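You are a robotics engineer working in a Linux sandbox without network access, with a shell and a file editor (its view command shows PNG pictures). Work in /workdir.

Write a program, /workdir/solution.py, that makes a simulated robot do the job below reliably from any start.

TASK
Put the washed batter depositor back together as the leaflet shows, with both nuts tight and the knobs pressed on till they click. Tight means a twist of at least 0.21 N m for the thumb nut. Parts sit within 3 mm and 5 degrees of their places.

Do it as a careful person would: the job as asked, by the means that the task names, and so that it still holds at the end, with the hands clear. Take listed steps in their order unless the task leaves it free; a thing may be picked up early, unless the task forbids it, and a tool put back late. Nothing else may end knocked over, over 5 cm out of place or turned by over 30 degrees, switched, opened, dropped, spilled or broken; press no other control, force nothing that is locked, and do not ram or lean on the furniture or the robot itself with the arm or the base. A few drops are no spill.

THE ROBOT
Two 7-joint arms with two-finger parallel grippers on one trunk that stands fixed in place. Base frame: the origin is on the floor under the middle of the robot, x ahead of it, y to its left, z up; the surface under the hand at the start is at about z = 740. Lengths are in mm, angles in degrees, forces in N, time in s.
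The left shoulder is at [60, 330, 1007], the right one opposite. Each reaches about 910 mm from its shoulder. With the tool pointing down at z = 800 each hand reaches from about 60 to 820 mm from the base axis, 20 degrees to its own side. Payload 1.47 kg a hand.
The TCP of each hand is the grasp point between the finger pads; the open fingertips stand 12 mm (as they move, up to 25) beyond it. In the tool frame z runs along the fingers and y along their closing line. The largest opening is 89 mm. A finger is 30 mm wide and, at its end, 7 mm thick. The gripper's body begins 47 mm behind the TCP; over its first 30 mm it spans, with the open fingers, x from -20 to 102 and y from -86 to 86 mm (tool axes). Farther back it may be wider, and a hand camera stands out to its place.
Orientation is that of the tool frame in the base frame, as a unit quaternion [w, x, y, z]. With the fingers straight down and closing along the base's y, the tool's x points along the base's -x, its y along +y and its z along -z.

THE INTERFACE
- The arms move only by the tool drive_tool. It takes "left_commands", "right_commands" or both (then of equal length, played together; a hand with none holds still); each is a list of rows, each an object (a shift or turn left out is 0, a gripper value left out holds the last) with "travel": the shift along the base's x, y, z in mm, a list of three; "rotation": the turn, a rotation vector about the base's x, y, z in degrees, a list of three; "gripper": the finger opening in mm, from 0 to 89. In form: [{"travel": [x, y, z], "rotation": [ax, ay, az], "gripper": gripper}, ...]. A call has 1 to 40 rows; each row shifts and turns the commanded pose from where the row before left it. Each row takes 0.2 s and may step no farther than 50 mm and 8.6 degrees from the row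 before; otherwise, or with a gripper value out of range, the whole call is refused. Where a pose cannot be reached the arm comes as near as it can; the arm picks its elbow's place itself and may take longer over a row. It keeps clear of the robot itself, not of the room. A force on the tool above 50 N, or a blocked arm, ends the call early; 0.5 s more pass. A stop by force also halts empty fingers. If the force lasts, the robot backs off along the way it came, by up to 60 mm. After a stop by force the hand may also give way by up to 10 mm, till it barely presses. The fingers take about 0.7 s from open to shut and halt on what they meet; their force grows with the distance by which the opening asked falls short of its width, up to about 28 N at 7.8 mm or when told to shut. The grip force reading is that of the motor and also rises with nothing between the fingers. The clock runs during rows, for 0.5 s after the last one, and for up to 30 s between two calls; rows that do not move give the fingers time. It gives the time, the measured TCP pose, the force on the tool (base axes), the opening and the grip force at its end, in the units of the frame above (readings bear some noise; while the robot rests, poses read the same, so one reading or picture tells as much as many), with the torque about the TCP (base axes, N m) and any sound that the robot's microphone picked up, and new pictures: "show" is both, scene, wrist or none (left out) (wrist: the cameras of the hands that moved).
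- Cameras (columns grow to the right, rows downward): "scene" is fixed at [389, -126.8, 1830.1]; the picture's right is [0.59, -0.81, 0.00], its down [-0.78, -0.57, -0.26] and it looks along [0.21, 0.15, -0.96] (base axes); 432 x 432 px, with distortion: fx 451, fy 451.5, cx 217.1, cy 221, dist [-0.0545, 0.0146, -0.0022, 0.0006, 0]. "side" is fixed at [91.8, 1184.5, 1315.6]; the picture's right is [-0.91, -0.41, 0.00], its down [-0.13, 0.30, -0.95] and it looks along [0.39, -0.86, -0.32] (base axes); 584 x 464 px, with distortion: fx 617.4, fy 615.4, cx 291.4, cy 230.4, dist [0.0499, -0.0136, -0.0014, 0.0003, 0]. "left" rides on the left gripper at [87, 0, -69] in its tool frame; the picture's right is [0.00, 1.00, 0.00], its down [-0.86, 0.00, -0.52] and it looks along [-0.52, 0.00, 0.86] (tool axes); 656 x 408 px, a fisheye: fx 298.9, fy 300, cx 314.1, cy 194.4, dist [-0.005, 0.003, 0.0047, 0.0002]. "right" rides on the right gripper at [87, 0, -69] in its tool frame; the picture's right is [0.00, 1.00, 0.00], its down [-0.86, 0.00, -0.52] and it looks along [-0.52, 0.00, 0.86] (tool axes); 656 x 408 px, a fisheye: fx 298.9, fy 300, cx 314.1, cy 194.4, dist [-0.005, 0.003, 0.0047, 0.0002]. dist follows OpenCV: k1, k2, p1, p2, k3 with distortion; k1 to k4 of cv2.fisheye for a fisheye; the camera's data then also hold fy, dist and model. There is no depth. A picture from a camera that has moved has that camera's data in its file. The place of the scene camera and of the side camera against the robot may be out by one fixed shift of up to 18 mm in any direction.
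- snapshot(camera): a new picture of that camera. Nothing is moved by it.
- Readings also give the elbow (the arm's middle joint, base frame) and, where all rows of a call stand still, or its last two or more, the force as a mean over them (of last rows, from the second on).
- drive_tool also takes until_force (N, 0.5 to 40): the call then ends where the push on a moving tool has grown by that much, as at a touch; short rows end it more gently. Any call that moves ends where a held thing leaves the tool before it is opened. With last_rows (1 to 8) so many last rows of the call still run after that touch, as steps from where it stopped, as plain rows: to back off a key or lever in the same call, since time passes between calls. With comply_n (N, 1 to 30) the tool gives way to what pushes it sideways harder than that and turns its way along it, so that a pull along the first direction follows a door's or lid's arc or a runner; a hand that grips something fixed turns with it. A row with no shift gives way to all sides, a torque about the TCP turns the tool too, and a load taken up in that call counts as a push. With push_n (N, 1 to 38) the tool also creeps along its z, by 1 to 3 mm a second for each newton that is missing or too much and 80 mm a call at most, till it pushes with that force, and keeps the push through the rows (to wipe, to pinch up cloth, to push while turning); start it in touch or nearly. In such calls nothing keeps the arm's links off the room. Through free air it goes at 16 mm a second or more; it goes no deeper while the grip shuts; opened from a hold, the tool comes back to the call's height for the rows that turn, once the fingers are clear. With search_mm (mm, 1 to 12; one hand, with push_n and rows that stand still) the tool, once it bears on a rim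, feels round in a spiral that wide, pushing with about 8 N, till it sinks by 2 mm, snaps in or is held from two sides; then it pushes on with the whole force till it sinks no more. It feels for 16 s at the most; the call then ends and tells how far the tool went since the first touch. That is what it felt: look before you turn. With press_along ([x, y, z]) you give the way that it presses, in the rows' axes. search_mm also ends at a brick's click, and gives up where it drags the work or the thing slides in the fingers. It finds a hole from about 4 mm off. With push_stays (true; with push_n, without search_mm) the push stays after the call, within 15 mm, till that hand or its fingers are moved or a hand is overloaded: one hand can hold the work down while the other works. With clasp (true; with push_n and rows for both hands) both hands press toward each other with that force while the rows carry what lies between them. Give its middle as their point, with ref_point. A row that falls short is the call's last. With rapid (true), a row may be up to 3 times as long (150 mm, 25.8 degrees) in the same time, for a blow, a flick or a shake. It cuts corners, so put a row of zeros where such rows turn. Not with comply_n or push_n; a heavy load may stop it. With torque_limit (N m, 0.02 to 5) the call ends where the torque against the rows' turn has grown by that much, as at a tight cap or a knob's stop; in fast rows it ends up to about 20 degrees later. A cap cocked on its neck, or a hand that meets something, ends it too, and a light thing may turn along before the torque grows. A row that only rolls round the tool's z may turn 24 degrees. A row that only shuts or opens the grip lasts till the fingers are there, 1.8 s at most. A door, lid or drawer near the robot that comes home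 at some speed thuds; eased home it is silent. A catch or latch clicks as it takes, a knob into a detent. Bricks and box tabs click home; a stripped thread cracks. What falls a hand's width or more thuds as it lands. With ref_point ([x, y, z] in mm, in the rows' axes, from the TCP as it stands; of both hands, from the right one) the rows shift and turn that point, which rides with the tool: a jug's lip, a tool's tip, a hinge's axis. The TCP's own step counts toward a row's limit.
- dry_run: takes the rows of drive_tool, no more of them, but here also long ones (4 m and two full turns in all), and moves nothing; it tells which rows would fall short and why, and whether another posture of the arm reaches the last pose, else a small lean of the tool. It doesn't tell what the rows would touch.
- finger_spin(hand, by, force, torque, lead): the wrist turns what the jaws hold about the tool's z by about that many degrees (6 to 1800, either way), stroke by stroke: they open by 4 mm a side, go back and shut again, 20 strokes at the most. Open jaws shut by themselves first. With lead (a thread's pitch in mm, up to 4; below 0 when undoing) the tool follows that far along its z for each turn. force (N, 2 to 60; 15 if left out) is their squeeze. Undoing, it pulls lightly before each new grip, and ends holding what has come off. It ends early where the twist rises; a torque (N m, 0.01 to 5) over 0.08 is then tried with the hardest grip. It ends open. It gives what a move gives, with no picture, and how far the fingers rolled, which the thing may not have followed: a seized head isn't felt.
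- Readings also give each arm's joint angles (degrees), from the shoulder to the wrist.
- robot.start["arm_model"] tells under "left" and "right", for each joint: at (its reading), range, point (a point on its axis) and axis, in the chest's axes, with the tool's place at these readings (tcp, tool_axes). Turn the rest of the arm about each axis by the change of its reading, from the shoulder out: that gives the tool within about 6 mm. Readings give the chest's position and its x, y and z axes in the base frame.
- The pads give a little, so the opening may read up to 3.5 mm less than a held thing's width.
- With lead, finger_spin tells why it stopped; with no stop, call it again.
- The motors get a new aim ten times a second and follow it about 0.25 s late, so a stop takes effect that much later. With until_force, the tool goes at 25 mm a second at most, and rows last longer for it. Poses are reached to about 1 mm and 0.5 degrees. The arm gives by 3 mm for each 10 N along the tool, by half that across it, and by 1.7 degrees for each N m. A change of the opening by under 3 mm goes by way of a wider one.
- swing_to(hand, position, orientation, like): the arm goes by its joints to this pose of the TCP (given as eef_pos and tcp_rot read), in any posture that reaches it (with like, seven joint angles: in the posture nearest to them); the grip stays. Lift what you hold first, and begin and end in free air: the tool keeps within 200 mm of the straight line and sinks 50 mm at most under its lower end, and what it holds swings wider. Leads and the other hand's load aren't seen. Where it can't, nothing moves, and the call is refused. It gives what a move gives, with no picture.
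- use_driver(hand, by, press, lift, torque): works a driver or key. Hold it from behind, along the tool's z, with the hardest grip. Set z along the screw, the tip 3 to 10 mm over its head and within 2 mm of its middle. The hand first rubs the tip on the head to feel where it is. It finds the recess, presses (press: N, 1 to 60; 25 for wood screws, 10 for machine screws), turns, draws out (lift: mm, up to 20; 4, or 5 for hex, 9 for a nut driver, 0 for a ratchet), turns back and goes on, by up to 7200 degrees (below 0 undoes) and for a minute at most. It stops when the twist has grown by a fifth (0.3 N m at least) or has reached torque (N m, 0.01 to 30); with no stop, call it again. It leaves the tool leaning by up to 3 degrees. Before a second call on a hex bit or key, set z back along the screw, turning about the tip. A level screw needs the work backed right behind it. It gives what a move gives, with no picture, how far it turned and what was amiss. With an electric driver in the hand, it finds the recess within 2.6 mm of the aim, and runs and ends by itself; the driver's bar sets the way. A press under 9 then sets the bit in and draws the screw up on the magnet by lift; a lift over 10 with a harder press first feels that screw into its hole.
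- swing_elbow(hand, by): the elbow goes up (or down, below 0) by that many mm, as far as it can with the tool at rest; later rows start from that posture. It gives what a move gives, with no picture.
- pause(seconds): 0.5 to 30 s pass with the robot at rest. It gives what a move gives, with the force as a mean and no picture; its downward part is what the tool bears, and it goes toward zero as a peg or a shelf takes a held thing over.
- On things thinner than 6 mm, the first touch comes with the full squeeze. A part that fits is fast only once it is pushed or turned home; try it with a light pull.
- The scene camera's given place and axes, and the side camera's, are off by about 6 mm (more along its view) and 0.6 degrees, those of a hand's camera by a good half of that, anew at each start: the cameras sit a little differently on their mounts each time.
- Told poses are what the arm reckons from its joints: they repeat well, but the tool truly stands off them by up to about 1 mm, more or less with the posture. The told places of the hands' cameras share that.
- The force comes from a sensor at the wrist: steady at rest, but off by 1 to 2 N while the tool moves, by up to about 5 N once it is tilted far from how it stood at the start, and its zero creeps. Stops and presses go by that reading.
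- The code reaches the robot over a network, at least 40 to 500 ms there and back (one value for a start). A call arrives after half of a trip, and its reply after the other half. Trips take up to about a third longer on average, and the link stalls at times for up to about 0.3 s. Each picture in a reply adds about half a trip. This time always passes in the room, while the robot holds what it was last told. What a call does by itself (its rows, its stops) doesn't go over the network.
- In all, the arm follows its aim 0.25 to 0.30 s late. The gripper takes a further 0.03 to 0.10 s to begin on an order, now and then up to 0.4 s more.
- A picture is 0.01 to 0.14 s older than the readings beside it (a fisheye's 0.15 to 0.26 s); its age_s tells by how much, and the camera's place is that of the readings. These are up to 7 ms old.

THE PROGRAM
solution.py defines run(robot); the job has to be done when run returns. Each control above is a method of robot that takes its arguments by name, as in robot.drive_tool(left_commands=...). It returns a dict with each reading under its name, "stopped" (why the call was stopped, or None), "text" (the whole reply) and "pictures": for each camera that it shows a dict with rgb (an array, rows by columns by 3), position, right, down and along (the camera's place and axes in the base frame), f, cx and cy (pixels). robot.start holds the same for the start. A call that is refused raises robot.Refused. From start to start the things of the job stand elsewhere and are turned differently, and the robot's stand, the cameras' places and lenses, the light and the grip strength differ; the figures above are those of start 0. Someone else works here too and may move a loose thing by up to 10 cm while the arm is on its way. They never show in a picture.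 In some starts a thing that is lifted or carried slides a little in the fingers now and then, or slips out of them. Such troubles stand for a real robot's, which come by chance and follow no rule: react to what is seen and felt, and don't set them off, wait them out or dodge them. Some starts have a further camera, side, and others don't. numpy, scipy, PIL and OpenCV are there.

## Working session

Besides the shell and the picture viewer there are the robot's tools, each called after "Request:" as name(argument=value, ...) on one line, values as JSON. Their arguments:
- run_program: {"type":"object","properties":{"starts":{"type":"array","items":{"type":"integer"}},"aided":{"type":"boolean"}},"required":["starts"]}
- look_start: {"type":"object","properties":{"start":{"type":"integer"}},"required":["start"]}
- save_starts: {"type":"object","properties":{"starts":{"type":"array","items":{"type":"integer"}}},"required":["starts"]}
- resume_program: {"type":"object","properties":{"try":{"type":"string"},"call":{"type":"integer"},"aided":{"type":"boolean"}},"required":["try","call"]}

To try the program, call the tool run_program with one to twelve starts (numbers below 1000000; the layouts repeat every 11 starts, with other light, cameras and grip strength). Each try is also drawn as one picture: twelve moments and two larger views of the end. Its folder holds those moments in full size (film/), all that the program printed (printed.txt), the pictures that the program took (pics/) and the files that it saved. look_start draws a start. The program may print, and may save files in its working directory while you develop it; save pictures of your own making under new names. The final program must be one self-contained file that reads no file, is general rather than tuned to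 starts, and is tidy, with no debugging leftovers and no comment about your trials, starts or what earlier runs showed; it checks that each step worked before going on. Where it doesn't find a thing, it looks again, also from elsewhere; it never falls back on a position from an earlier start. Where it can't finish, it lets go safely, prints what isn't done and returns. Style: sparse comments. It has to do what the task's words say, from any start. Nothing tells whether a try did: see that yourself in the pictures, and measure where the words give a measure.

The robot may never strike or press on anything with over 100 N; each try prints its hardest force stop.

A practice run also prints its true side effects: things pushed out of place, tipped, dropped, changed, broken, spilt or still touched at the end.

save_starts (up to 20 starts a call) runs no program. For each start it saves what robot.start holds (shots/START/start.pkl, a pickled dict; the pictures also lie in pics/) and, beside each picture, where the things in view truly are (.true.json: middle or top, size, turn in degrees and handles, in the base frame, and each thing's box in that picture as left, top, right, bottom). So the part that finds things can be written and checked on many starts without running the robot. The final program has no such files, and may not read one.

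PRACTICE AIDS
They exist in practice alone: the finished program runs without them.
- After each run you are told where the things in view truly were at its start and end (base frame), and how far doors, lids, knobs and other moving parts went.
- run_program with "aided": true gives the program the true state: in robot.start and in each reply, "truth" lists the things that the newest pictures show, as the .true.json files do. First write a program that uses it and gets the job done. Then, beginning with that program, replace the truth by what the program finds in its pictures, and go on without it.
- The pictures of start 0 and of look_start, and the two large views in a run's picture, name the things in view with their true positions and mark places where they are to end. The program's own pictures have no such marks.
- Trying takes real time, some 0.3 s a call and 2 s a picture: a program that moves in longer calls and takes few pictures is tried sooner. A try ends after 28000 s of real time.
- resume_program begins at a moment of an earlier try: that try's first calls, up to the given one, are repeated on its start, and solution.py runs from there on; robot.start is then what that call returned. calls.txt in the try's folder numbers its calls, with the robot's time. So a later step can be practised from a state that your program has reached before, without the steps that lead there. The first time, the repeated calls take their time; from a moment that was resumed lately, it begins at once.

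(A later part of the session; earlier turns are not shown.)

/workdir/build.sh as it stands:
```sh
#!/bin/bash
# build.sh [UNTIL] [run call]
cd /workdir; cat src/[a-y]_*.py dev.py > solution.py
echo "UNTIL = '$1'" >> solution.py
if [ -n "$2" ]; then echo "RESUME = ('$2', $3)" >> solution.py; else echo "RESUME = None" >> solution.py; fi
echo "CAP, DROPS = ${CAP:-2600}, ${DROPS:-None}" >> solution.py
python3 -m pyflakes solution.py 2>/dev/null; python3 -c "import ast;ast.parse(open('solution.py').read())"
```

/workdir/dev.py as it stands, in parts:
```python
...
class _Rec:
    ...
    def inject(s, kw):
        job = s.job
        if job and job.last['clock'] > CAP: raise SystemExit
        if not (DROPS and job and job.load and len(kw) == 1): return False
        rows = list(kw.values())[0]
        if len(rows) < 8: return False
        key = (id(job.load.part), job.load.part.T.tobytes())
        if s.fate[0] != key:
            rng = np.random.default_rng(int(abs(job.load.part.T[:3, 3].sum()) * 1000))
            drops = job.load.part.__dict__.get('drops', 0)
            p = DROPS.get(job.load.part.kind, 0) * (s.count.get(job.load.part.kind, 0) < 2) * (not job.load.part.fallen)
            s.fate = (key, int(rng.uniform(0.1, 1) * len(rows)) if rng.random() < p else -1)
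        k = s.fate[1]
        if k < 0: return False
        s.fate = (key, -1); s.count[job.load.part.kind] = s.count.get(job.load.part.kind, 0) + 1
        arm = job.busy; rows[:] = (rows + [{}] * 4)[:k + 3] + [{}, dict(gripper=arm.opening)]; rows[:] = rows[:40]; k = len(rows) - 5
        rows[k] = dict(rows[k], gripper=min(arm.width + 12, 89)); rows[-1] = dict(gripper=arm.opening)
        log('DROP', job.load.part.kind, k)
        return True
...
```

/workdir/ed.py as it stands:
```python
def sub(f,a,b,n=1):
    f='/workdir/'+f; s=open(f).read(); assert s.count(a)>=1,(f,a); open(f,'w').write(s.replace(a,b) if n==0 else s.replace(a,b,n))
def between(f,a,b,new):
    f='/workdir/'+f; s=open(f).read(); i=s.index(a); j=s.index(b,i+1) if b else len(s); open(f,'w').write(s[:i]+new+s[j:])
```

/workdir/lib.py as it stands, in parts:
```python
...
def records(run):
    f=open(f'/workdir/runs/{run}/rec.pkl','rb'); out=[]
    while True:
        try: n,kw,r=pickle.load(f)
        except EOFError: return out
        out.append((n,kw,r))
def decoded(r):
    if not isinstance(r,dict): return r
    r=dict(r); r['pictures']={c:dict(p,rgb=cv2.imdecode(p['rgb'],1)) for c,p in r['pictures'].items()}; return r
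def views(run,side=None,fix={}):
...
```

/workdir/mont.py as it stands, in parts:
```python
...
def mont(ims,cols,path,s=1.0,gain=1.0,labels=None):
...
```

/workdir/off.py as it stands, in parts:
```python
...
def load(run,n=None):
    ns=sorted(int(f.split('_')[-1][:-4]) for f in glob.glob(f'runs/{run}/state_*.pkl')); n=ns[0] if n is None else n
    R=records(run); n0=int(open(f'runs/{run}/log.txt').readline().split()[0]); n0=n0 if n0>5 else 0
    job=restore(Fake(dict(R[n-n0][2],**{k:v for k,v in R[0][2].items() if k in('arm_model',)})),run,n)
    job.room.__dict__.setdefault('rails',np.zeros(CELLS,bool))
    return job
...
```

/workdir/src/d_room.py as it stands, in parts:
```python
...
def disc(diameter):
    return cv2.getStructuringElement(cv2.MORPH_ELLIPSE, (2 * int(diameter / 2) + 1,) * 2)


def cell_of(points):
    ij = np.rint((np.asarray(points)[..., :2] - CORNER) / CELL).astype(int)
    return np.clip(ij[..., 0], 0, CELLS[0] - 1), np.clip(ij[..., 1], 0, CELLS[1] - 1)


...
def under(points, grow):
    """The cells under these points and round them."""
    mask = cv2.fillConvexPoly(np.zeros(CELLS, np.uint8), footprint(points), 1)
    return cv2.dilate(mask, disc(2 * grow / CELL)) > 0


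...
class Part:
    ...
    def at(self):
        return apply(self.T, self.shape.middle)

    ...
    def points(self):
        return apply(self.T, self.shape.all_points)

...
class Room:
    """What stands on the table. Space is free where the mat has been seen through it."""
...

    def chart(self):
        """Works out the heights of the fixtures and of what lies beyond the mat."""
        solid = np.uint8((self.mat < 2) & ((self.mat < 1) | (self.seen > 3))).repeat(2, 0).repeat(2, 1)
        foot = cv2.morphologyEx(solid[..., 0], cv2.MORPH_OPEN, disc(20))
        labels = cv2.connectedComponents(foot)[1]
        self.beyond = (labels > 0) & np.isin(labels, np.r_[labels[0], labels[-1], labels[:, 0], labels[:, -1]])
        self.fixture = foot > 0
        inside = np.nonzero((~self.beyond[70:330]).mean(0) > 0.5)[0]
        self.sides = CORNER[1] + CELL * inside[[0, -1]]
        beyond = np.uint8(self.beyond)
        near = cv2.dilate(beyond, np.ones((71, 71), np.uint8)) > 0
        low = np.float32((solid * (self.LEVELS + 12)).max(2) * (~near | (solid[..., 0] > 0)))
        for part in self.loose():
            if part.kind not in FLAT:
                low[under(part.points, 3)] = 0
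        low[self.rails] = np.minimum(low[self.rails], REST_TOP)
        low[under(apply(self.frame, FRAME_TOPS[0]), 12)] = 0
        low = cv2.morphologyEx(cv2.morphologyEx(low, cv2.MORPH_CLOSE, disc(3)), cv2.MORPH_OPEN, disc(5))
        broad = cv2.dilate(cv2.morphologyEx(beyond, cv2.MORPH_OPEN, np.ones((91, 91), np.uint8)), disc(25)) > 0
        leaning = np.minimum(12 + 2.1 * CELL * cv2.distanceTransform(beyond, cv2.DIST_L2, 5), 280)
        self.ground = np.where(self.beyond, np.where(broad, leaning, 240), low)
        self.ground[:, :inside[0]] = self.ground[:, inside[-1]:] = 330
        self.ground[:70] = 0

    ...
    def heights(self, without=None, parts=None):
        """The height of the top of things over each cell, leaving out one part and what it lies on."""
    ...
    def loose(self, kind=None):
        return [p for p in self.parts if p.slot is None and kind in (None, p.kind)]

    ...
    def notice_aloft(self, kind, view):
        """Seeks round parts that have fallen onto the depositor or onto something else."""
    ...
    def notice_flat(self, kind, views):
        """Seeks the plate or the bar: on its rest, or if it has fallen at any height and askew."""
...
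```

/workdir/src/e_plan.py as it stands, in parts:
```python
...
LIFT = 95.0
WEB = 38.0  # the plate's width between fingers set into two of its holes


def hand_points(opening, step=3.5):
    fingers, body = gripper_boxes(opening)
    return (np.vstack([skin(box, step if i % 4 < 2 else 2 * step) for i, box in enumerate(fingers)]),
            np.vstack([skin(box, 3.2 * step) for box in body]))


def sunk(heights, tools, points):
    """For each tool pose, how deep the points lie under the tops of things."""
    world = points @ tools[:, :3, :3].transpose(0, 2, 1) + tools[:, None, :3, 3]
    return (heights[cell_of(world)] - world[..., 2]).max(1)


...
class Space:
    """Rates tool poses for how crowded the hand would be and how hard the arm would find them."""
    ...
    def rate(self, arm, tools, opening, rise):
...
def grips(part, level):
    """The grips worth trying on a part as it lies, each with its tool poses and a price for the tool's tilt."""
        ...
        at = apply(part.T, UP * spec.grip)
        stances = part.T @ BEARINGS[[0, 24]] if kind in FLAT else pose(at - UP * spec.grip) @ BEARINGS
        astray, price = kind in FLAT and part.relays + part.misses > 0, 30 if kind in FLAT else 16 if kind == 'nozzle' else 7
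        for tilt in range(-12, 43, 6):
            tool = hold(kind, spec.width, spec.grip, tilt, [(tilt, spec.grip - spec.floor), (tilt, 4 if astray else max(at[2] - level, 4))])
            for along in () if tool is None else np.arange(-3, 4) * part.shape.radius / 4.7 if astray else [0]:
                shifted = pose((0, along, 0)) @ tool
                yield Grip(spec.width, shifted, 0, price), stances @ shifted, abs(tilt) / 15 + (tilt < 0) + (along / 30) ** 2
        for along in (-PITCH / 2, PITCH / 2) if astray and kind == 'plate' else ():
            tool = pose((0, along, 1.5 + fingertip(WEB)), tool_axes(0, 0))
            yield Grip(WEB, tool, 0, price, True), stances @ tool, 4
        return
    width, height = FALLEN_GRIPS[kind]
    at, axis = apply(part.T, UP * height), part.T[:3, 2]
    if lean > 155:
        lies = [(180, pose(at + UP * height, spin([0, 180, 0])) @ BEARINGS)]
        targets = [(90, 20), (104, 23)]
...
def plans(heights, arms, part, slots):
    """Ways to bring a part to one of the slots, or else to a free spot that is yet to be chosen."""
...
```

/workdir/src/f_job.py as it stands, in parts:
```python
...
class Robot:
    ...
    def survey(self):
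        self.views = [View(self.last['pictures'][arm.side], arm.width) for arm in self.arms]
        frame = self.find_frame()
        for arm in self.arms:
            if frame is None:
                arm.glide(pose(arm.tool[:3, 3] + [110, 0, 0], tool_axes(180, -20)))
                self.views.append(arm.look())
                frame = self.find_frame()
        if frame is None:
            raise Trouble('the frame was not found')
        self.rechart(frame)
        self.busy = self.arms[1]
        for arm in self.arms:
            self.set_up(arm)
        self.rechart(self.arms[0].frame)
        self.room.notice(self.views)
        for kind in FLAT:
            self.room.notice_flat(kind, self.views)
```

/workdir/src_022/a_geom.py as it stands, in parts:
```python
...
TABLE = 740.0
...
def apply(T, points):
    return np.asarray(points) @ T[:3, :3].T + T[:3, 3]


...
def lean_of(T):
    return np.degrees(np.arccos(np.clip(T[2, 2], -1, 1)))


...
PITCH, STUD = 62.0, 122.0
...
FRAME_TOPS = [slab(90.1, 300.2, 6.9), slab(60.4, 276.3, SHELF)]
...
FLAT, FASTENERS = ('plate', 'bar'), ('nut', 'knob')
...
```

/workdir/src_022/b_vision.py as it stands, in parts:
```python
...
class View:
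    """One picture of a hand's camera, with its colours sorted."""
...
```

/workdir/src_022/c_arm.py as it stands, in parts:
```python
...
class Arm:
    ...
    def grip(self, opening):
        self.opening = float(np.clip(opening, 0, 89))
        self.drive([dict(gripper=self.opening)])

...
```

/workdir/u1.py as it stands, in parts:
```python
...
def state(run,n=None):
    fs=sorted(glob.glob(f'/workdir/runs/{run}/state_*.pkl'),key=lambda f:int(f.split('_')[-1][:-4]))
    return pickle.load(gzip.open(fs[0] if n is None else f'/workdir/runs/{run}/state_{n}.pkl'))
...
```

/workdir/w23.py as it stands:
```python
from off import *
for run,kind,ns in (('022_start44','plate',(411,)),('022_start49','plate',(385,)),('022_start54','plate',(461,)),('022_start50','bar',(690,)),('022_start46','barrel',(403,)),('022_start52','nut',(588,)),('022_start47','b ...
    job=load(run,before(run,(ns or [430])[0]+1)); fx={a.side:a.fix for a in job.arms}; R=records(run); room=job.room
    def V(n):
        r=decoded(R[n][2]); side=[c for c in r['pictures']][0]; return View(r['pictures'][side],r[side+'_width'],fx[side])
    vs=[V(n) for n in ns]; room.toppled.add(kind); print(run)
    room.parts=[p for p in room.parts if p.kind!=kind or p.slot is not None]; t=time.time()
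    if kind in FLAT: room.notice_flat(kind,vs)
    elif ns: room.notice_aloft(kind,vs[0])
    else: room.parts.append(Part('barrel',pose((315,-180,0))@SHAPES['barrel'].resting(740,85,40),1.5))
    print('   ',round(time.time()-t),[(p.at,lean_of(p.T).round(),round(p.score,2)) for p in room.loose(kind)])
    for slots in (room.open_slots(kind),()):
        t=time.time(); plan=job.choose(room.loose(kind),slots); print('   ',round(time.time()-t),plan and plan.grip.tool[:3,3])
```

```bash
cd /workdir && python3 - <<'E'
from ed import *
sub('src/d_room.py',"            if part.kind not in FLAT:\n                low[under(part.points, 3)] = 0","            if part.kind not in FLAT and part.score > 1.25 and part.points[:, 2].min() < TABLE + 4:\n                low[under(part.points, 3)] = 0")
sub('w23.py',"t=time.time()\n    if kind in FLAT","room.chart(); t=time.time()\n    if kind in FLAT")
E
cat > w25.py <<'E'
from off import *
run='022_start49'; job=load(run,359); room=job.room; fx={a.side:a.fix for a in job.arms}; R=records(run)
def V(n):
    r=decoded(R[n][2]); side=[c for c in r['pictures']][0]; return View(r['pictures'][side],r[side+'_width'],fx[side])
room.toppled.add('plate'); room.parts=[p for p in room.parts if p.kind!='plate']; room.notice_flat('plate',[V(385)])
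p=room.loose('plate')[0]; H=room.heights(p); sp=Space(H,4); print([(q.kind,q.at.round()) for q in room.loose()])
for g,tools,aw in grips(p,740):
    if g.askew:
        f,b=hand_points(g.width+6)
        print(tools[:,:3,3],[sp.rate(a,tools,g.width+6,LIFT) for a in job.arms],sunk(sp.maps[0],tools,f),sunk(sp.maps[0],tools,b))
        w=apply(tools[0],f); k=(sp.maps[0][cell_of(w)]-w[:,2]).argmax(); print(w[k],sp.maps[0][cell_of(w[k])])
print([(round(q.cost,1),q.grip.askew,q.slot) for q in plans(H,job.arms,p,(0.,))])
E
python3 w25.py | sed 's/np.float64//g;s/array//g' | cut -c1-300; python3 w23.py | sed 's/np.float64//g;s/array//g' | cut -c1-200 | grep -A6 start46
```

```text
flat [((0.9), ([604.89,  42.39, 759.29]), ([-5.1,  1.2, 10.3])), ((0.9), ([604.88,  42.41, 759.28]), ([-5.1,  1.2, 10.3])), ((0.89), ([604.88,  42.41, 759.27]), ([-5.1,  1.2, 10.3])), ((0.61), ([604.86,  42.42, 759.36]), ([-5. ,  0.6, 10.3]))]
[('knob', ([577.,   1., 751.])), ('knob', ([598., -63., 751.])), ('knob', ([449., 150., 751.])), ('nut', ([ 711., -280.,  749.])), ('piston', ([821., 412., 789.])), ('piston', ([445., 246., 789.])), ('piston', ([650., 480., 789.])), ('nut', ([ 470., -224.,  749.])), ('bar', ([ 658., -205.,  760.])),
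[[599.58  74.35 774.13]
 [610.66  13.58 779.45]] [([  inf, 223.8]), ([225.06, 223.8 ])] [ -7.83 -13.15] [16.82 51.82]
[609.06 103.87 747.83] 740.0
[[610.66  13.58 779.45]
 [599.58  74.35 774.13]] [([   inf, 223.99]), ([225.07, 223.6 ])] [-13.15  -7.83] [25.5  57.42]
[620.14  43.1  753.15] 740.0
[]
022_start46
    10 []
    0 None
    0 None
022_start52
    1 [(([662.51, -60.22, 882.08]), (180.0), (1.6))]
plan nut [662.51 -60.22 882.08] 180 left 27.67239052757798 [ 7.5 48. ] 39 None [-157.5  -28. ] -104 [520.62 -53.36]
```

```bash
cd /workdir && python3 - <<'E'
from ed import *
P='src/e_plan.py'
between(P,"        for along in (-PITCH / 2, PITCH / 2) if astray","        return\n","")
sub(P,"WEB = 38.0  # the plate's width between fingers set into two of its holes\n","")
E
cat > w25.py <<'E'
from off import *
run='022_start46'; job=load(run,401); room=job.room; fx={a.side:a.fix for a in job.arms}; R=records(run)
print([(q.kind,q.at.round(),q.score) for q in room.loose('barrel')])
room.parts=[p for p in room.parts if p.kind!='barrel' or p.slot is not None]; room.chart()
g=room.ground*room.fixture; i0,j0=cell_of([560,260]); print(np.int32(g[i0:i0+120:10,j0:j0+40:2]))
def V(n):
    r=decoded(R[n][2]); side=[c for c in r['pictures']][0]; return View(r['pictures'][side],r[side+'_width'],fx[side])
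o=Room.spot
def sp(s,view,kind,level,zone,aloft=False):
    r=o(s,view,kind,level,zone,aloft); print(level,zone,[(p.at.round(),round(lean_of(p.T)),round(p.score,2)) for p in r if p.score>1.3]); return r
Room.spot=sp
room.notice_aloft('barrel',V(403)); print([(q.kind,q.at.round(),q.score) for q in room.loose('barrel')])
E
python3 w25.py | sed 's/np.float64//g;s/array//g' | cut -c1-300
```

```text
[('barrel', ([655., 316., 763.]), (1.179058852831678))]
[[ 0  0 45 45 45 45 45 45 45 45 45 45 45 45  0  0  0  0  0  0]
 [ 0  0 45 45 45 30 30 30 30 30 30 15 45 45  0  0  0  0  0  0]
 [ 0  0  0 15 15 30 30 30 30 30 15 15 15 15  0  0  0  0  0  0]
 [ 0  0  0  0  0  0  0  0  0  0  0  0  0  0  0  0  0  0  0  0]
 [ 0  0  0  0  0  0  0  0  0  0  0  0  0  0  0  0  0  0  0  0]
 [ 0  0  0  0  0  0  0  0  0  0  0  0  0  0  0  0  0  0  0  0]
 [ 0  0  0  0  0  0  0  0  0  0  0  0  0  0  0  0  0  0  0  0]
 [ 0  0  0  0 45 45 45 45 60 60 45 45 45  0  0  0  0  0  0  0]
 [ 0 30 30 30 30 30 30 30 30 30 30 15 15 15  0  0  0  0  0  0]
 [ 0 45 45 60 60 60 60 60 60 60 60 45 45 45  0  0  0  0  0  0]
 [ 0  0  0 45 45 45 45 45 45 45 45 45 45  0  0  0  0  0  0  0]
 [ 0  0  0  0  0  0  0  0  0  0  0  0  0  0  0  0  0  0  0  0]]
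755.0 [562. 750. 248. 334.] []
770.0 [524. 754. 244. 322.] []
785.0 [532. 782. 244. 334.] [(([633., 278., 832.]), 0, (1.44))]
800.0 [544. 774. 252. 326.] [(([632., 277., 816.]), 180, (1.34))]
806.048 [628. 728.  14. 228.] []
879.29364 [638. 716.  30. 170.] []
889.048 [654. 702. 168. 216.] []
[]
```

```bash
cd /workdir && cat > w26.py <<'E'
from off import *
ims=[];lab=[]
for run in sorted(glob.glob('runs/021*'))+sorted(glob.glob('runs/022*')):
    run=run[5:]; ns=sorted(int(f.split('_')[-1][:-4]) for f in glob.glob(f'runs/{run}/state_*.pkl'))
    if not ns: continue
    o=[]
    for n in (ns[0],ns[min(len(ns)-1,20)]):
        room=state(run,n)[1]; i,j=cell_of([520,room['frame'][1,3]+170]); g=room['ground'][i:i+160,j:j+64]; f=room['fixture'][i:i+160,j:j+64]
        im=np.dstack([np.clip(g*4,0,255)]*3); im[...,0]*=f; o.append(np.uint8(im))
    ims.append(np.hstack(o)); lab.append(run[-2:])
mont(ims,10,'v/p.png',labels=lab)
E
python3 w26.py
```

```text
(no output)
```

View /workdir/v/p.png

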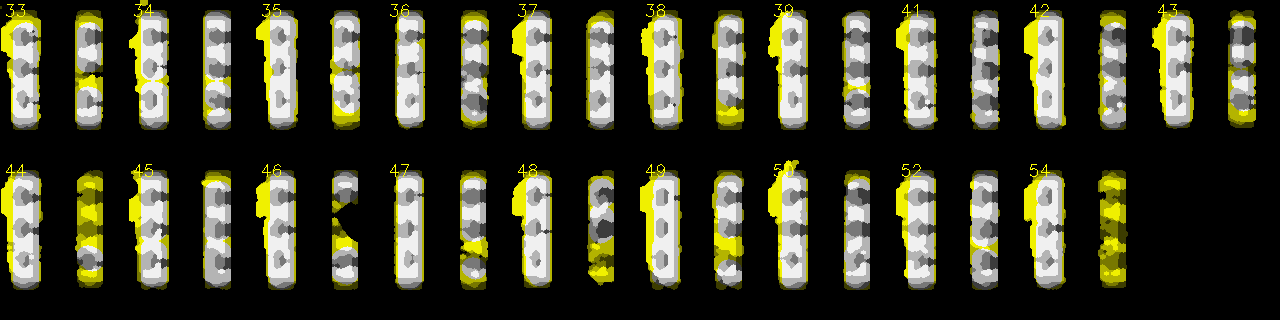

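```bash
cd /workdir && python3 - <<'E'
from ed import *
sub('src/d_room.py',"    def chart(self):",'''    def pin_fixtures(self):
        """Keeps what stands on the mat for good from being worn away by its reflections in later views."""
        free = self.beyond | self.rails | under(apply(self.frame, FRAME_TOPS[0]), 50)
        for part in self.loose():
            free |= under(part.points, 12)
        core = cv2.morphologyEx(np.uint8(self.fixture & ~free), cv2.MORPH_OPEN, disc(16))
        core = cv2.erode(core, disc(3))[::2, ::2, None] & (self.seen > 3) & (self.LEVELS < 40)
        self.mat[core > 0] = -10000

    def chart(self):''')
sub('src/f_job.py',"            self.room.notice_flat(kind, self.views)\n","            self.room.notice_flat(kind, self.views)\n        self.room.pin_fixtures()\n")
E
cat > w26.py <<'E'
from off import *
ims=[];lab=[]
for run in sorted(glob.glob('runs/021*'))+sorted(glob.glob('runs/022*'))[:2]:
    run=run[5:]; job=load(run); room=job.room; room.pin_fixtures()
    im=np.dstack([np.clip(room.ground[::2,::2]*2,0,150)]*3); im[room.mat[...,0]<0]=(0,0,255)
    ims.append(np.uint8(im[::-1,::-1])[20:230,20:410]); lab.append(run[-2:])
mont(ims,3,'v/p.png',labels=lab)
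E
python3 w26.py
```

```text
(no output)
```

View /workdir/v/p.png

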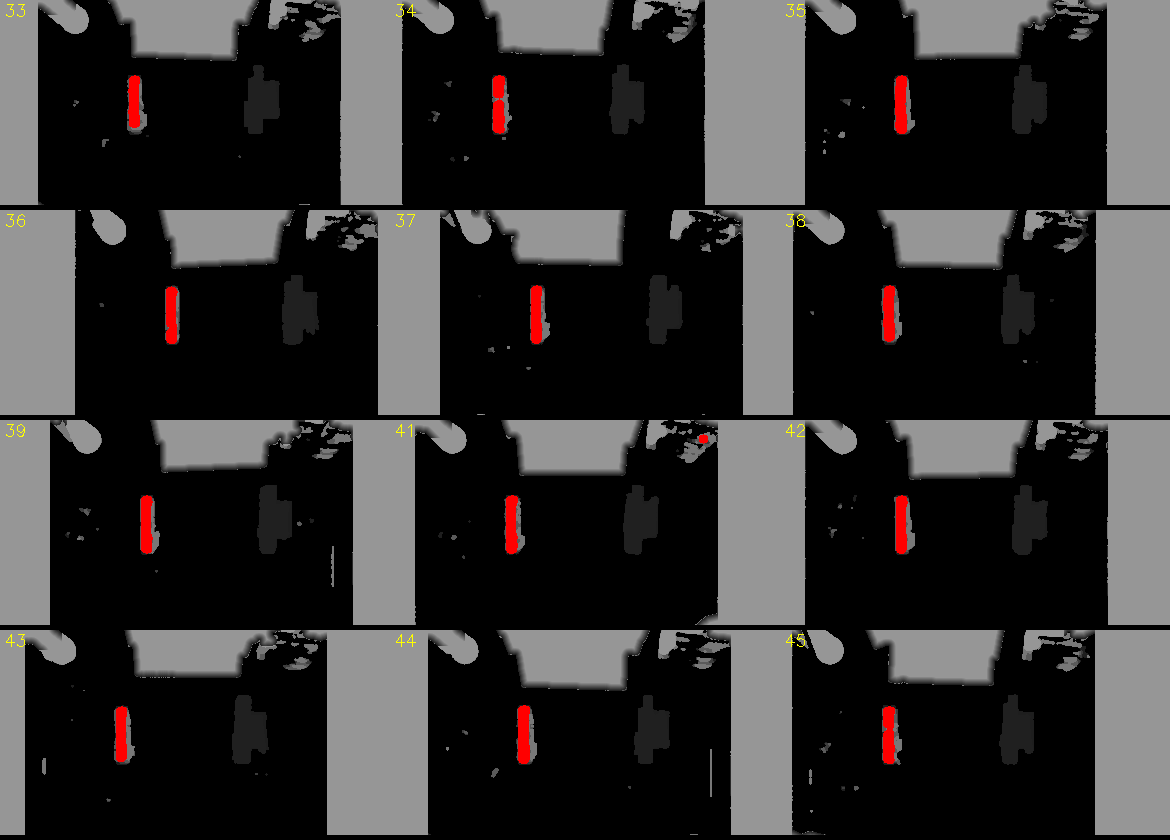

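```bash
cd /workdir && sed -i 's/(s.count.get(job.load.part.kind, 0) < 2)/(s.count.get(job.load.part.kind, 0) < 1)/' dev.py && CAP=2900 DROPS="dict(plate=.8,bar=.8,barrel=.12,nut=.15,piston=.1)" ./build.sh none && cp -r src src_023
```

```text
(no output)
```

Request:
run_program(starts=[55,56,57,58,59,60,62,63,64,65], aided=true)

```text
start 55: the program ran to its end; ended at 1805 s after 932 calls; force stops 0; side effects: none; picture: runs/023_start55/film.png
truly, at the start (base frame, mm): nozzle middle [584.0, -50.0, 757.0], turned 10.0 degrees; seal ring middle [436.0, 208.0, 743.0], turned -164.0 degrees; barrel middle [502.0, 320.0, 772.0], turned 96.0 degrees; piston middle [505.0, 390.0, 792.0], turned -132.0 degrees; nozzle middle [537.0, 155.0, 762.0], turned 76.0 degrees; seal ring middle [446.0, -207.0, 743.0], turned 72.0 degrees; barrel middle [655.0, 441.0, 772.0], turned 47.0 degrees; piston middle [612.0, 361.0, 792.0], turned 122.0 degrees; nozzle middle [598.0, 49.0, 762.0], turned 139.0 degrees; seal ring middle [589.0, -4.0, 743.0], turned 10.0 degrees; barrel middle [736.0, 363.0, 772.0], turned -138.0 degrees; piston middle [770.0, 143.0, 792.0], turned 53.0 degrees; clamp plate middle [678.0, -242.0, 760.0], turned 0.0 degrees; push bar middle [680.0, -315.0, 760.0], turned 6.0 degrees; knob middle [504.0, -138.0, 750.0], turned 168.0 degrees; knob middle [469.0, 96.0, 750.0], turned -28.0 degrees
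truly, at the end (base frame, mm): nozzle middle [678.0, 20.0, 800.0], turned -163.0 degrees; seal ring middle [678.0, 82.0, 812.0], turned 144.0 degrees; barrel middle [678.0, -43.0, 847.0], turned 149.0 degrees; piston middle [505.0, 390.0, 792.0], turned -132.0 degrees; nozzle middle [679.0, 82.0, 800.0], turned -51.0 degrees; seal ring middle [678.0, -42.0, 812.0], turned -8.0 degrees; barrel middle [678.0, 82.0, 847.0], turned -13.0 degrees; piston middle [612.0, 361.0, 792.0], turned 122.0 degrees; nozzle middle [679.0, -42.0, 800.0], turned 102.0 degrees; seal ring middle [678.0, 20.0, 812.0], turned -94.0 degrees; barrel middle [679.0, 19.0, 847.0], turned -138.0 degrees; piston middle [429.0, 212.0, 792.0], turned 160.0 degrees; clamp plate middle [702.0, -177.0, 754.0], turned 37.0 degrees; push bar middle [680.0, -315.0, 760.0], turned 6.0 degrees; knob middle [504.0, -138.0, 750.0], turned 168.0 degrees; knob middle [469.0, 96.0, 750.0], turned -28.0 degrees

    raise Trouble(f'a {kind} could not be fitted')
<run_path>.Trouble: a plate could not be fitted

start 56: the program ran to its end; ended at 2573 s after 1137 calls; force stops 0; side effects: none; picture: runs/023_start56/film.png
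truly, at the start (base frame, mm): nozzle middle [736.0, 509.0, 762.0], turned -55.0 degrees; seal ring middle [422.0, 70.0, 743.0], turned -41.0 degrees; barrel middle [808.0, 253.0, 772.0], turned -72.0 degrees; piston middle [514.0, 345.0, 792.0], turned -22.0 degrees; nozzle middle [557.0, 172.0, 762.0], turned -91.0 degrees; seal ring middle [614.0, 169.0, 743.0], turned 118.0 degrees; barrel middle [595.0, 559.0, 772.0], turned 148.0 degrees; piston middle [601.0, 452.0, 792.0], turned 102.0 degrees; nozzle middle [572.0, 243.0, 762.0], turned 39.0 degrees; seal ring middle [576.0, 288.0, 743.0], turned -164.0 degrees; barrel middle [449.0, 294.0, 772.0], turned 9.0 degrees; piston middle [445.0, 500.0, 792.0], turned -28.0 degrees; clamp plate middle [678.0, -142.0, 760.0], turned 0.0 degrees; push bar middle [660.0, -212.0, 760.0], turned 6.0 degrees; knob middle [593.0, 104.0, 750.0], turned -117.0 degrees; knob middle [542.0, -7.0, 750.0], turned -172.0 degrees
truly, at the end (base frame, mm): nozzle middle [678.0, 58.0, 800.0], turned 132.0 degrees; seal ring middle [679.0, 120.0, 812.0], turned -42.0 degrees; barrel middle [677.0, 58.0, 847.0], turned -162.0 degrees; piston middle [679.0, 183.0, 867.0], turned -142.0 degrees; nozzle middle [678.0, 120.0, 800.0], turned -84.0 degrees; seal ring middle [679.0, 182.0, 812.0], turned -14.0 degrees; barrel middle [678.0, 182.0, 847.0], turned -75.0 degrees; piston middle [679.0, 120.0, 867.0], turned -8.0 degrees; nozzle middle [679.0, 182.0, 800.0], turned 47.0 degrees; seal ring middle [677.0, 58.0, 812.0], turned -28.0 degrees; barrel middle [678.0, 120.0, 847.0], turned -102.0 degrees; piston middle [678.0, 58.0, 867.0], turned -67.0 degrees; clamp plate middle [678.0, 121.0, 869.0], turned 90.0 degrees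; push bar middle [678.0, 120.0, 904.0], turned 90.0 degrees; knob middle [679.0, 183.0, 918.0], turned -87.0 degrees; knob middle [679.0, 120.0, 918.0], turned 83.0 degrees

start 57: the program ran to its end; ended at 1765 s after 765 calls; force stops 0; side effects: none; picture: runs/023_start57/film.png
truly, at the start (base frame, mm): nozzle middle [753.0, 189.0, 762.0], turned 102.0 degrees; seal ring middle [378.0, 209.0, 743.0], turned -127.0 degrees; barrel middle [698.0, 383.0, 772.0], turned -135.0 degrees; piston middle [549.0, 554.0, 792.0], turned 26.0 degrees; nozzle middle [783.0, 89.0, 762.0], turned -153.0 degrees; seal ring middle [498.0, -107.0, 743.0], turned 9.0 degrees; barrel middle [547.0, 385.0, 772.0], turned -9.0 degrees; piston middle [530.0, 485.0, 792.0], turned -10.0 degrees; nozzle middle [663.0, 471.0, 762.0], turned 110.0 degrees; seal ring middle [580.0, -43.0, 743.0], turned -78.0 degrees; barrel middle [564.0, 197.0, 772.0], turned 93.0 degrees; piston middle [805.0, 357.0, 792.0], turned 85.0 degrees; clamp plate middle [678.0, -192.0, 760.0], turned 0.0 degrees; push bar middle [661.0, -259.0, 760.0], turned 3.0 degrees; knob middle [603.0, 102.0, 750.0], turned 70.0 degrees; knob middle [538.0, -301.0, 750.0], turned 52.0 degrees
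truly, at the end (base frame, mm): nozzle middle [677.0, 70.0, 800.0], turned -33.0 degrees; seal ring middle [677.0, 133.0, 812.0], turned 103.0 degrees; barrel middle [677.0, 70.0, 847.0], turned -158.0 degrees; piston middle [677.0, 70.0, 867.0], turned 41.0 degrees; nozzle middle [677.0, 8.0, 800.0], turned 124.0 degrees; seal ring middle [677.0, 8.0, 812.0], turned 49.0 degrees; barrel middle [677.0, 9.0, 847.0], turned 35.0 degrees; piston middle [678.0, 133.0, 867.0], turned -107.0 degrees; nozzle middle [678.0, 132.0, 800.0], turned 95.0 degrees; seal ring middle [677.0, 71.0, 812.0], turned -72.0 degrees; barrel middle [677.0, 132.0, 847.0], turned 93.0 degrees; piston middle [677.0, 9.0, 867.0], turned 1.0 degrees; clamp plate middle [677.0, 70.0, 869.0], turned 90.0 degrees; push bar middle [678.0, 70.0, 904.0], turned -90.0 degrees; knob middle [678.0, 133.0, 918.0], turned -79.0 degrees; knob middle [677.0, 9.0, 918.0], turned 81.0 degrees

start 58: the program ran to its end; ended at 1183 s after 636 calls; force stops 0; side effects: none; picture: runs/023_start58/film.png
truly, at the start (base frame, mm): nozzle middle [578.0, -95.0, 768.0], turned 97.0 degrees; seal ring middle [513.0, -103.0, 743.0], turned 115.0 degrees; barrel middle [683.0, 338.0, 772.0], turned 109.0 degrees; piston middle [417.0, -39.0, 792.0], turned -130.0 degrees; nozzle middle [795.0, 53.0, 762.0], turned -32.0 degrees; seal ring middle [508.0, -405.0, 743.0], turned 140.0 degrees; barrel middle [620.0, 202.0, 772.0], turned 176.0 degrees; piston middle [402.0, 183.0, 792.0], turned 89.0 degrees; nozzle middle [747.0, 218.0, 762.0], turned 160.0 degrees; seal ring middle [593.0, -101.0, 743.0], turned 180.0 degrees; barrel middle [475.0, 114.0, 772.0], turned 138.0 degrees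; piston middle [860.0, 248.0, 792.0], turned 113.0 degrees; clamp plate middle [678.0, -392.0, 760.0], turned 0.0 degrees; push bar middle [654.0, -462.0, 760.0], turned 7.0 degrees; knob middle [568.0, 13.0, 750.0], turned -173.0 degrees; knob middle [588.0, -316.0, 750.0], turned -19.0 degrees
truly, at the end (base frame, mm): nozzle middle [678.0, -191.0, 800.0], turned 36.0 degrees; seal ring middle [679.0, -191.0, 812.0], turned 55.0 degrees; barrel middle [678.0, -68.0, 847.0], turned 57.0 degrees; piston middle [417.0, -39.0, 792.0], turned -130.0 degrees; nozzle middle [678.0, -130.0, 800.0], turned -70.0 degrees; seal ring middle [677.0, -130.0, 812.0], turned 49.0 degrees; barrel middle [678.0, -130.0, 847.0], turned -177.0 degrees; piston middle [402.0, 183.0, 792.0], turned 89.0 degrees; nozzle middle [678.0, -68.0, 800.0], turned 92.0 degrees; seal ring middle [678.0, -68.0, 812.0], turned 120.0 degrees; barrel middle [678.0, -192.0, 847.0], turned 145.0 degrees; piston middle [860.0, 248.0, 792.0], turned 113.0 degrees; clamp plate middle [674.0, -262.0, 810.0], turned -35.0 degrees; push bar middle [654.0, -462.0, 760.0], turned 7.0 degrees; knob middle [568.0, 13.0, 750.0], turned -173.0 degrees; knob middle [588.0, -316.0, 750.0], turned -19.0 degrees

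    raise Trouble(f'a {kind} could not be fitted')
<run_path>.Trouble: a plate could not be fitted

start 59: the program ran to its end; ended at 1824 s after 921 calls; force stops 0; side effects: none; picture: runs/023_start59/film.png
truly, at the start (base frame, mm): nozzle middle [486.0, 3.0, 762.0], turned 80.0 degrees; seal ring middle [491.0, -183.0, 743.0], turned -8.0 degrees; barrel middle [506.0, 99.0, 772.0], turned -45.0 degrees; piston middle [809.0, 269.0, 792.0], turned -174.0 degrees; nozzle middle [526.0, 338.0, 762.0], turned 178.0 degrees; seal ring middle [465.0, 181.0, 743.0], turned 2.0 degrees; barrel middle [737.0, 316.0, 772.0], turned 157.0 degrees; piston middle [732.0, 397.0, 792.0], turned -72.0 degrees; nozzle middle [735.0, 119.0, 762.0], turned -141.0 degrees; seal ring middle [437.0, 254.0, 743.0], turned -102.0 degrees; barrel middle [628.0, 304.0, 772.0], turned -91.0 degrees; piston middle [523.0, 402.0, 792.0], turned -2.0 degrees; clamp plate middle [678.0, -292.0, 760.0], turned 0.0 degrees; push bar middle [702.0, -358.0, 760.0], turned 2.0 degrees; knob middle [634.0, -206.0, 750.0], turned 84.0 degrees; knob middle [777.0, -150.0, 750.0], turned 52.0 degrees
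truly, at the end (base frame, mm): nozzle middle [679.0, -92.0, 800.0], turned 19.0 degrees; seal ring middle [679.0, -92.0, 812.0], turned -96.0 degrees; barrel middle [828.0, 56.0, 761.0], turned 155.0 degrees; piston middle [809.0, 269.0, 792.0], turned -174.0 degrees; nozzle middle [679.0, -30.0, 800.0], turned -167.0 degrees; seal ring middle [678.0, -30.0, 812.0], turned -19.0 degrees; barrel middle [678.0, 32.0, 847.0], turned 104.0 degrees; piston middle [732.0, 397.0, 792.0], turned -72.0 degrees; nozzle middle [679.0, 32.0, 800.0], turned 32.0 degrees; seal ring middle [678.0, 33.0, 812.0], turned -147.0 degrees; barrel middle [808.0, -14.0, 761.0], turned -49.0 degrees; piston middle [523.0, 402.0, 792.0], turned -2.0 degrees; clamp plate middle [584.0, -75.0, 744.0], turned 91.0 degrees; push bar middle [702.0, -358.0, 760.0], turned 2.0 degrees; knob middle [541.0, -60.0, 750.0], turned 69.0 degrees; knob middle [380.0, 81.0, 750.0], turned -23.0 degrees

    raise Trouble(f'a {kind} could not be fitted')
<run_path>.Trouble: a plate could not be fitted

start 60: the program ran to its end; ended at 2215 s after 1078 calls; force stops 0; side effects: none; picture: runs/023_start60/film.png
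truly, at the start (base frame, mm): nozzle middle [615.0, 232.0, 762.0], turned 73.0 degrees; seal ring middle [788.0, 28.0, 743.0], turned -160.0 degrees; barrel middle [536.0, 135.0, 772.0], turned 66.0 degrees; piston middle [446.0, 245.0, 792.0], turned 101.0 degrees; nozzle middle [761.0, 104.0, 762.0], turned -167.0 degrees; seal ring middle [777.0, 265.0, 743.0], turned 145.0 degrees; barrel middle [537.0, 254.0, 772.0], turned 84.0 degrees; piston middle [652.0, 478.0, 792.0], turned -56.0 degrees; nozzle middle [754.0, 251.0, 762.0], turned 139.0 degrees; seal ring middle [568.0, 421.0, 743.0], turned -85.0 degrees; barrel middle [664.0, 616.0, 772.0], turned 91.0 degrees; piston middle [822.0, 410.0, 792.0], turned -31.0 degrees; clamp plate middle [678.0, -142.0, 760.0], turned 0.0 degrees; push bar middle [658.0, -207.0, 760.0], turned 1.0 degrees; knob middle [449.0, 149.0, 750.0], turned 175.0 degrees; knob middle [598.0, -64.0, 750.0], turned -50.0 degrees
truly, at the end (base frame, mm): nozzle middle [678.0, 120.0, 800.0], turned -17.0 degrees; barrel middle [677.0, 120.0, 847.0], turned 59.0 degrees; piston middle [678.0, 120.0, 867.0], turned 93.0 degrees; nozzle middle [678.0, 58.0, 800.0], turned 80.0 degrees; seal ring middle [678.0, 58.0, 812.0], turned 54.0 degrees; barrel middle [678.0, 182.0, 847.0], turned 80.0 degrees; piston middle [678.0, 183.0, 867.0], turned -167.0 degrees; nozzle middle [678.0, 182.0, 800.0], turned 61.0 degrees; seal ring middle [678.0, 121.0, 812.0], turned -113.0 degrees; barrel middle [678.0, 58.0, 847.0], turned 61.0 degrees; piston middle [678.0, 58.0, 867.0], turned -8.0 degrees; clamp plate middle [678.0, 120.0, 869.0], turned -90.0 degrees; push bar middle [678.0, 121.0, 904.0], turned 90.0 degrees; knob middle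 [678.0, 58.0, 918.0], turned -33.0 degrees; knob middle [678.0, 120.0, 918.0], turned 175.0 degrees; knob middle [678.0, 183.0, 918.0], turned -106.0 degrees

start 62: the program ran to its end; ended at 1773 s after 841 calls; force stops 0; side effects: none; picture: runs/023_start62/film.png
truly, at the start (base frame, mm): nozzle middle [454.0, 30.0, 762.0], turned 110.0 degrees; seal ring middle [541.0, -89.0, 743.0], turned 19.0 degrees; barrel middle [520.0, 174.0, 772.0], turned 133.0 degrees; piston middle [564.0, 540.0, 792.0], turned 38.0 degrees; nozzle middle [599.0, 431.0, 762.0], turned 138.0 degrees; seal ring middle [584.0, 56.0, 743.0], turned 72.0 degrees; barrel middle [387.0, 133.0, 772.0], turned 26.0 degrees; piston middle [782.0, 203.0, 792.0], turned 133.0 degrees; nozzle middle [740.0, 74.0, 762.0], turned 152.0 degrees; seal ring middle [438.0, -134.0, 743.0], turned -40.0 degrees; barrel middle [754.0, 396.0, 772.0], turned -92.0 degrees; piston middle [692.0, 368.0, 792.0], turned 172.0 degrees; clamp plate middle [678.0, -192.0, 760.0], turned 0.0 degrees; push bar middle [677.0, -266.0, 760.0], turned -1.0 degrees; knob middle [791.0, -89.0, 750.0], turned -94.0 degrees; knob middle [470.0, -53.0, 750.0], turned -60.0 degrees
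truly, at the end (base frame, mm): nozzle middle [678.0, 132.0, 800.0], turned 102.0 degrees; seal ring middle [678.0, 70.0, 812.0], turned 8.0 degrees; barrel middle [678.0, 132.0, 847.0], turned 25.0 degrees; piston middle [678.0, 70.0, 867.0], turned 61.0 degrees; nozzle middle [678.0, 70.0, 800.0], turned 123.0 degrees; seal ring middle [678.0, 133.0, 812.0], turned 97.0 degrees; barrel middle [678.0, 70.0, 847.0], turned -71.0 degrees; piston middle [678.0, 8.0, 867.0], turned 88.0 degrees; nozzle middle [678.0, 8.0, 800.0], turned 55.0 degrees; seal ring middle [677.0, 8.0, 812.0], turned -8.0 degrees; barrel middle [678.0, 8.0, 847.0], turned -137.0 degrees; piston middle [677.0, 133.0, 867.0], turned 44.0 degrees; clamp plate middle [678.0, 70.0, 869.0], turned 90.0 degrees; push bar middle [678.0, 71.0, 904.0], turned -90.0 degrees; knob middle [678.0, 70.0, 918.0], turned -139.0 degrees; knob middle [677.0, 133.0, 918.0], turned 172.0 degrees

start 63: the program ran to its end; ended at 1551 s after 757 calls; force stops 0; side effects: none; picture: runs/023_start63/film.png
truly, at the start (base frame, mm): nozzle middle [523.0, 453.0, 762.0], turned 56.0 degrees; seal ring middle [760.0, 232.0, 743.0], turned -130.0 degrees; barrel middle [451.0, 228.0, 772.0], turned 71.0 degrees; piston middle [785.0, 418.0, 792.0], turned -121.0 degrees; nozzle middle [596.0, 138.0, 762.0], turned 176.0 degrees; seal ring middle [557.0, 203.0, 743.0], turned 118.0 degrees; barrel middle [763.0, 152.0, 772.0], turned -159.0 degrees; piston middle [667.0, 436.0, 792.0], turned 102.0 degrees; nozzle middle [546.0, 69.0, 762.0], turned 71.0 degrees; seal ring middle [568.0, -56.0, 743.0], turned 44.0 degrees; barrel middle [492.0, 361.0, 772.0], turned 48.0 degrees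; piston middle [613.0, 549.0, 792.0], turned 5.0 degrees; clamp plate middle [677.0, -197.0, 760.0], turned -1.0 degrees; push bar middle [692.0, -271.0, 760.0], turned -2.0 degrees; knob middle [738.0, -116.0, 750.0], turned 53.0 degrees; knob middle [763.0, 80.0, 750.0], turned 150.0 degrees
truly, at the end (base frame, mm): nozzle middle [678.0, 8.0, 800.0], turned 71.0 degrees; seal ring middle [678.0, 8.0, 812.0], turned -117.0 degrees; barrel middle [678.0, 9.0, 847.0], turned 138.0 degrees; piston middle [785.0, 418.0, 792.0], turned -121.0 degrees; nozzle middle [678.0, 70.0, 800.0], turned 49.0 degrees; seal ring middle [677.0, 70.0, 812.0], turned 68.0 degrees; barrel middle [677.0, 70.0, 847.0], turned 51.0 degrees; piston middle [667.0, 436.0, 792.0], turned 102.0 degrees; nozzle middle [677.0, 132.0, 800.0], turned 87.0 degrees; seal ring middle [677.0, 133.0, 812.0], turned 44.0 degrees; barrel middle [677.0, 133.0, 847.0], turned 25.0 degrees; piston middle [613.0, 549.0, 792.0], turned 5.0 degrees; clamp plate middle [676.0, -134.0, 753.0], turned 14.0 degrees; push bar middle [692.0, -271.0, 760.0], turned -2.0 degrees; knob middle [738.0, -116.0, 750.0], turned 53.0 degrees; knob middle [381.0, 140.0, 750.0], turned 30.0 degrees

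    raise Trouble(f'a {kind} could not be fitted')
<run_path>.Trouble: a plate could not be fitted

start 64: the program ran to its end; ended at 1810 s after 816 calls; force stops 0; side effects: none; picture: runs/023_start64/film.png
truly, at the start (base frame, mm): nozzle middle [525.0, 83.0, 760.0], turned 42.0 degrees; seal ring middle [522.0, 366.0, 743.0], turned -40.0 degrees; barrel middle [479.0, 277.0, 772.0], turned -76.0 degrees; piston middle [761.0, 457.0, 792.0], turned 49.0 degrees; nozzle middle [536.0, 199.0, 762.0], turned 71.0 degrees; seal ring middle [784.0, 42.0, 743.0], turned 45.0 degrees; barrel middle [609.0, 536.0, 772.0], turned 141.0 degrees; piston middle [783.0, 343.0, 792.0], turned -40.0 degrees; nozzle middle [597.0, 417.0, 762.0], turned 118.0 degrees; seal ring middle [513.0, 108.0, 743.0], turned 29.0 degrees; barrel middle [685.0, 410.0, 772.0], turned -40.0 degrees; piston middle [730.0, 513.0, 792.0], turned -165.0 degrees; clamp plate middle [678.0, -192.0, 760.0], turned 0.0 degrees; push bar middle [678.0, -267.0, 760.0], turned -4.0 degrees; knob middle [588.0, 102.0, 750.0], turned 58.0 degrees; knob middle [594.0, 40.0, 750.0], turned -57.0 degrees
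truly, at the end (base frame, mm): nozzle middle [677.0, 8.0, 800.0], turned 19.0 degrees; seal ring middle [678.0, 9.0, 812.0], turned -19.0 degrees; barrel middle [678.0, 131.0, 847.0], turned -83.0 degrees; piston middle [761.0, 457.0, 792.0], turned 49.0 degrees; nozzle middle [678.0, 70.0, 800.0], turned 64.0 degrees; seal ring middle [679.0, 71.0, 812.0], turned -96.0 degrees; barrel middle [678.0, 8.0, 847.0], turned 178.0 degrees; piston middle [783.0, 343.0, 792.0], turned -40.0 degrees; nozzle middle [678.0, 131.0, 800.0], turned 103.0 degrees; seal ring middle [678.0, 132.0, 812.0], turned 31.0 degrees; barrel middle [679.0, 70.0, 847.0], turned -84.0 degrees; piston middle [730.0, 513.0, 792.0], turned -165.0 degrees; clamp plate middle [677.0, -156.0, 760.0], turned 10.0 degrees; push bar middle [678.0, -267.0, 760.0], turned -4.0 degrees; knob middle [420.0, 70.0, 750.0], turned 51.0 degrees; knob middle [441.0, -51.0, 750.0], turned -102.0 degrees

    raise Trouble(f'a {kind} could not be fitted')
<run_path>.Trouble: a plate could not be fitted

start 65: the program ran to its end; ended at 1461 s after 658 calls; force stops 0; side effects: none; picture: runs/023_start65/film.png
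truly, at the start (base frame, mm): nozzle middle [734.0, 143.0, 762.0], turned -152.0 degrees; seal ring middle [782.0, 38.0, 743.0], turned 134.0 degrees; barrel middle [576.0, 379.0, 772.0], turned 151.0 degrees; piston middle [423.0, 240.0, 792.0], turned 72.0 degrees; nozzle middle [581.0, 213.0, 762.0], turned -159.0 degrees; seal ring middle [390.0, 371.0, 743.0], turned -40.0 degrees; barrel middle [708.0, 458.0, 772.0], turned 124.0 degrees; piston middle [847.0, 464.0, 792.0], turned 161.0 degrees; nozzle middle [492.0, 237.0, 762.0], turned -135.0 degrees; seal ring middle [505.0, -170.0, 743.0], turned -180.0 degrees; barrel middle [827.0, 214.0, 772.0], turned 35.0 degrees; piston middle [638.0, 499.0, 792.0], turned 82.0 degrees; clamp plate middle [678.0, -192.0, 760.0], turned 0.0 degrees; push bar middle [661.0, -268.0, 760.0], turned 7.0 degrees; knob middle [501.0, -269.0, 750.0], turned 47.0 degrees; knob middle [775.0, -95.0, 750.0], turned -142.0 degrees
truly, at the end (base frame, mm): nozzle middle [677.0, 8.0, 800.0], turned 146.0 degrees; seal ring middle [679.0, 69.0, 812.0], turned 7.0 degrees; barrel middle [678.0, 131.0, 847.0], turned 129.0 degrees; piston middle [423.0, 240.0, 792.0], turned 72.0 degrees; nozzle middle [679.0, 132.0, 800.0], turned -159.0 degrees; seal ring middle [678.0, 132.0, 812.0], turned -131.0 degrees; barrel middle [678.0, 69.0, 847.0], turned 86.0 degrees; piston middle [847.0, 464.0, 792.0], turned 161.0 degrees; nozzle middle [678.0, 69.0, 800.0], turned 166.0 degrees; seal ring middle [678.0, 8.0, 812.0], turned -137.0 degrees; barrel middle [426.0, 57.0, 766.0], turned -90.0 degrees; piston middle [638.0, 499.0, 792.0], turned 82.0 degrees; clamp plate middle [409.0, 60.0, 744.0], turned 90.0 degrees; push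 bar middle [661.0, -268.0, 760.0], turned 7.0 degrees; knob middle [507.0, -344.0, 750.0], turned 49.0 degrees; knob middle [775.0, -95.0, 750.0], turned -142.0 degrees
    raise Trouble(f'a {kind} could not be fitted')
<run_path>.Trouble: a barrel could not be fitted
```

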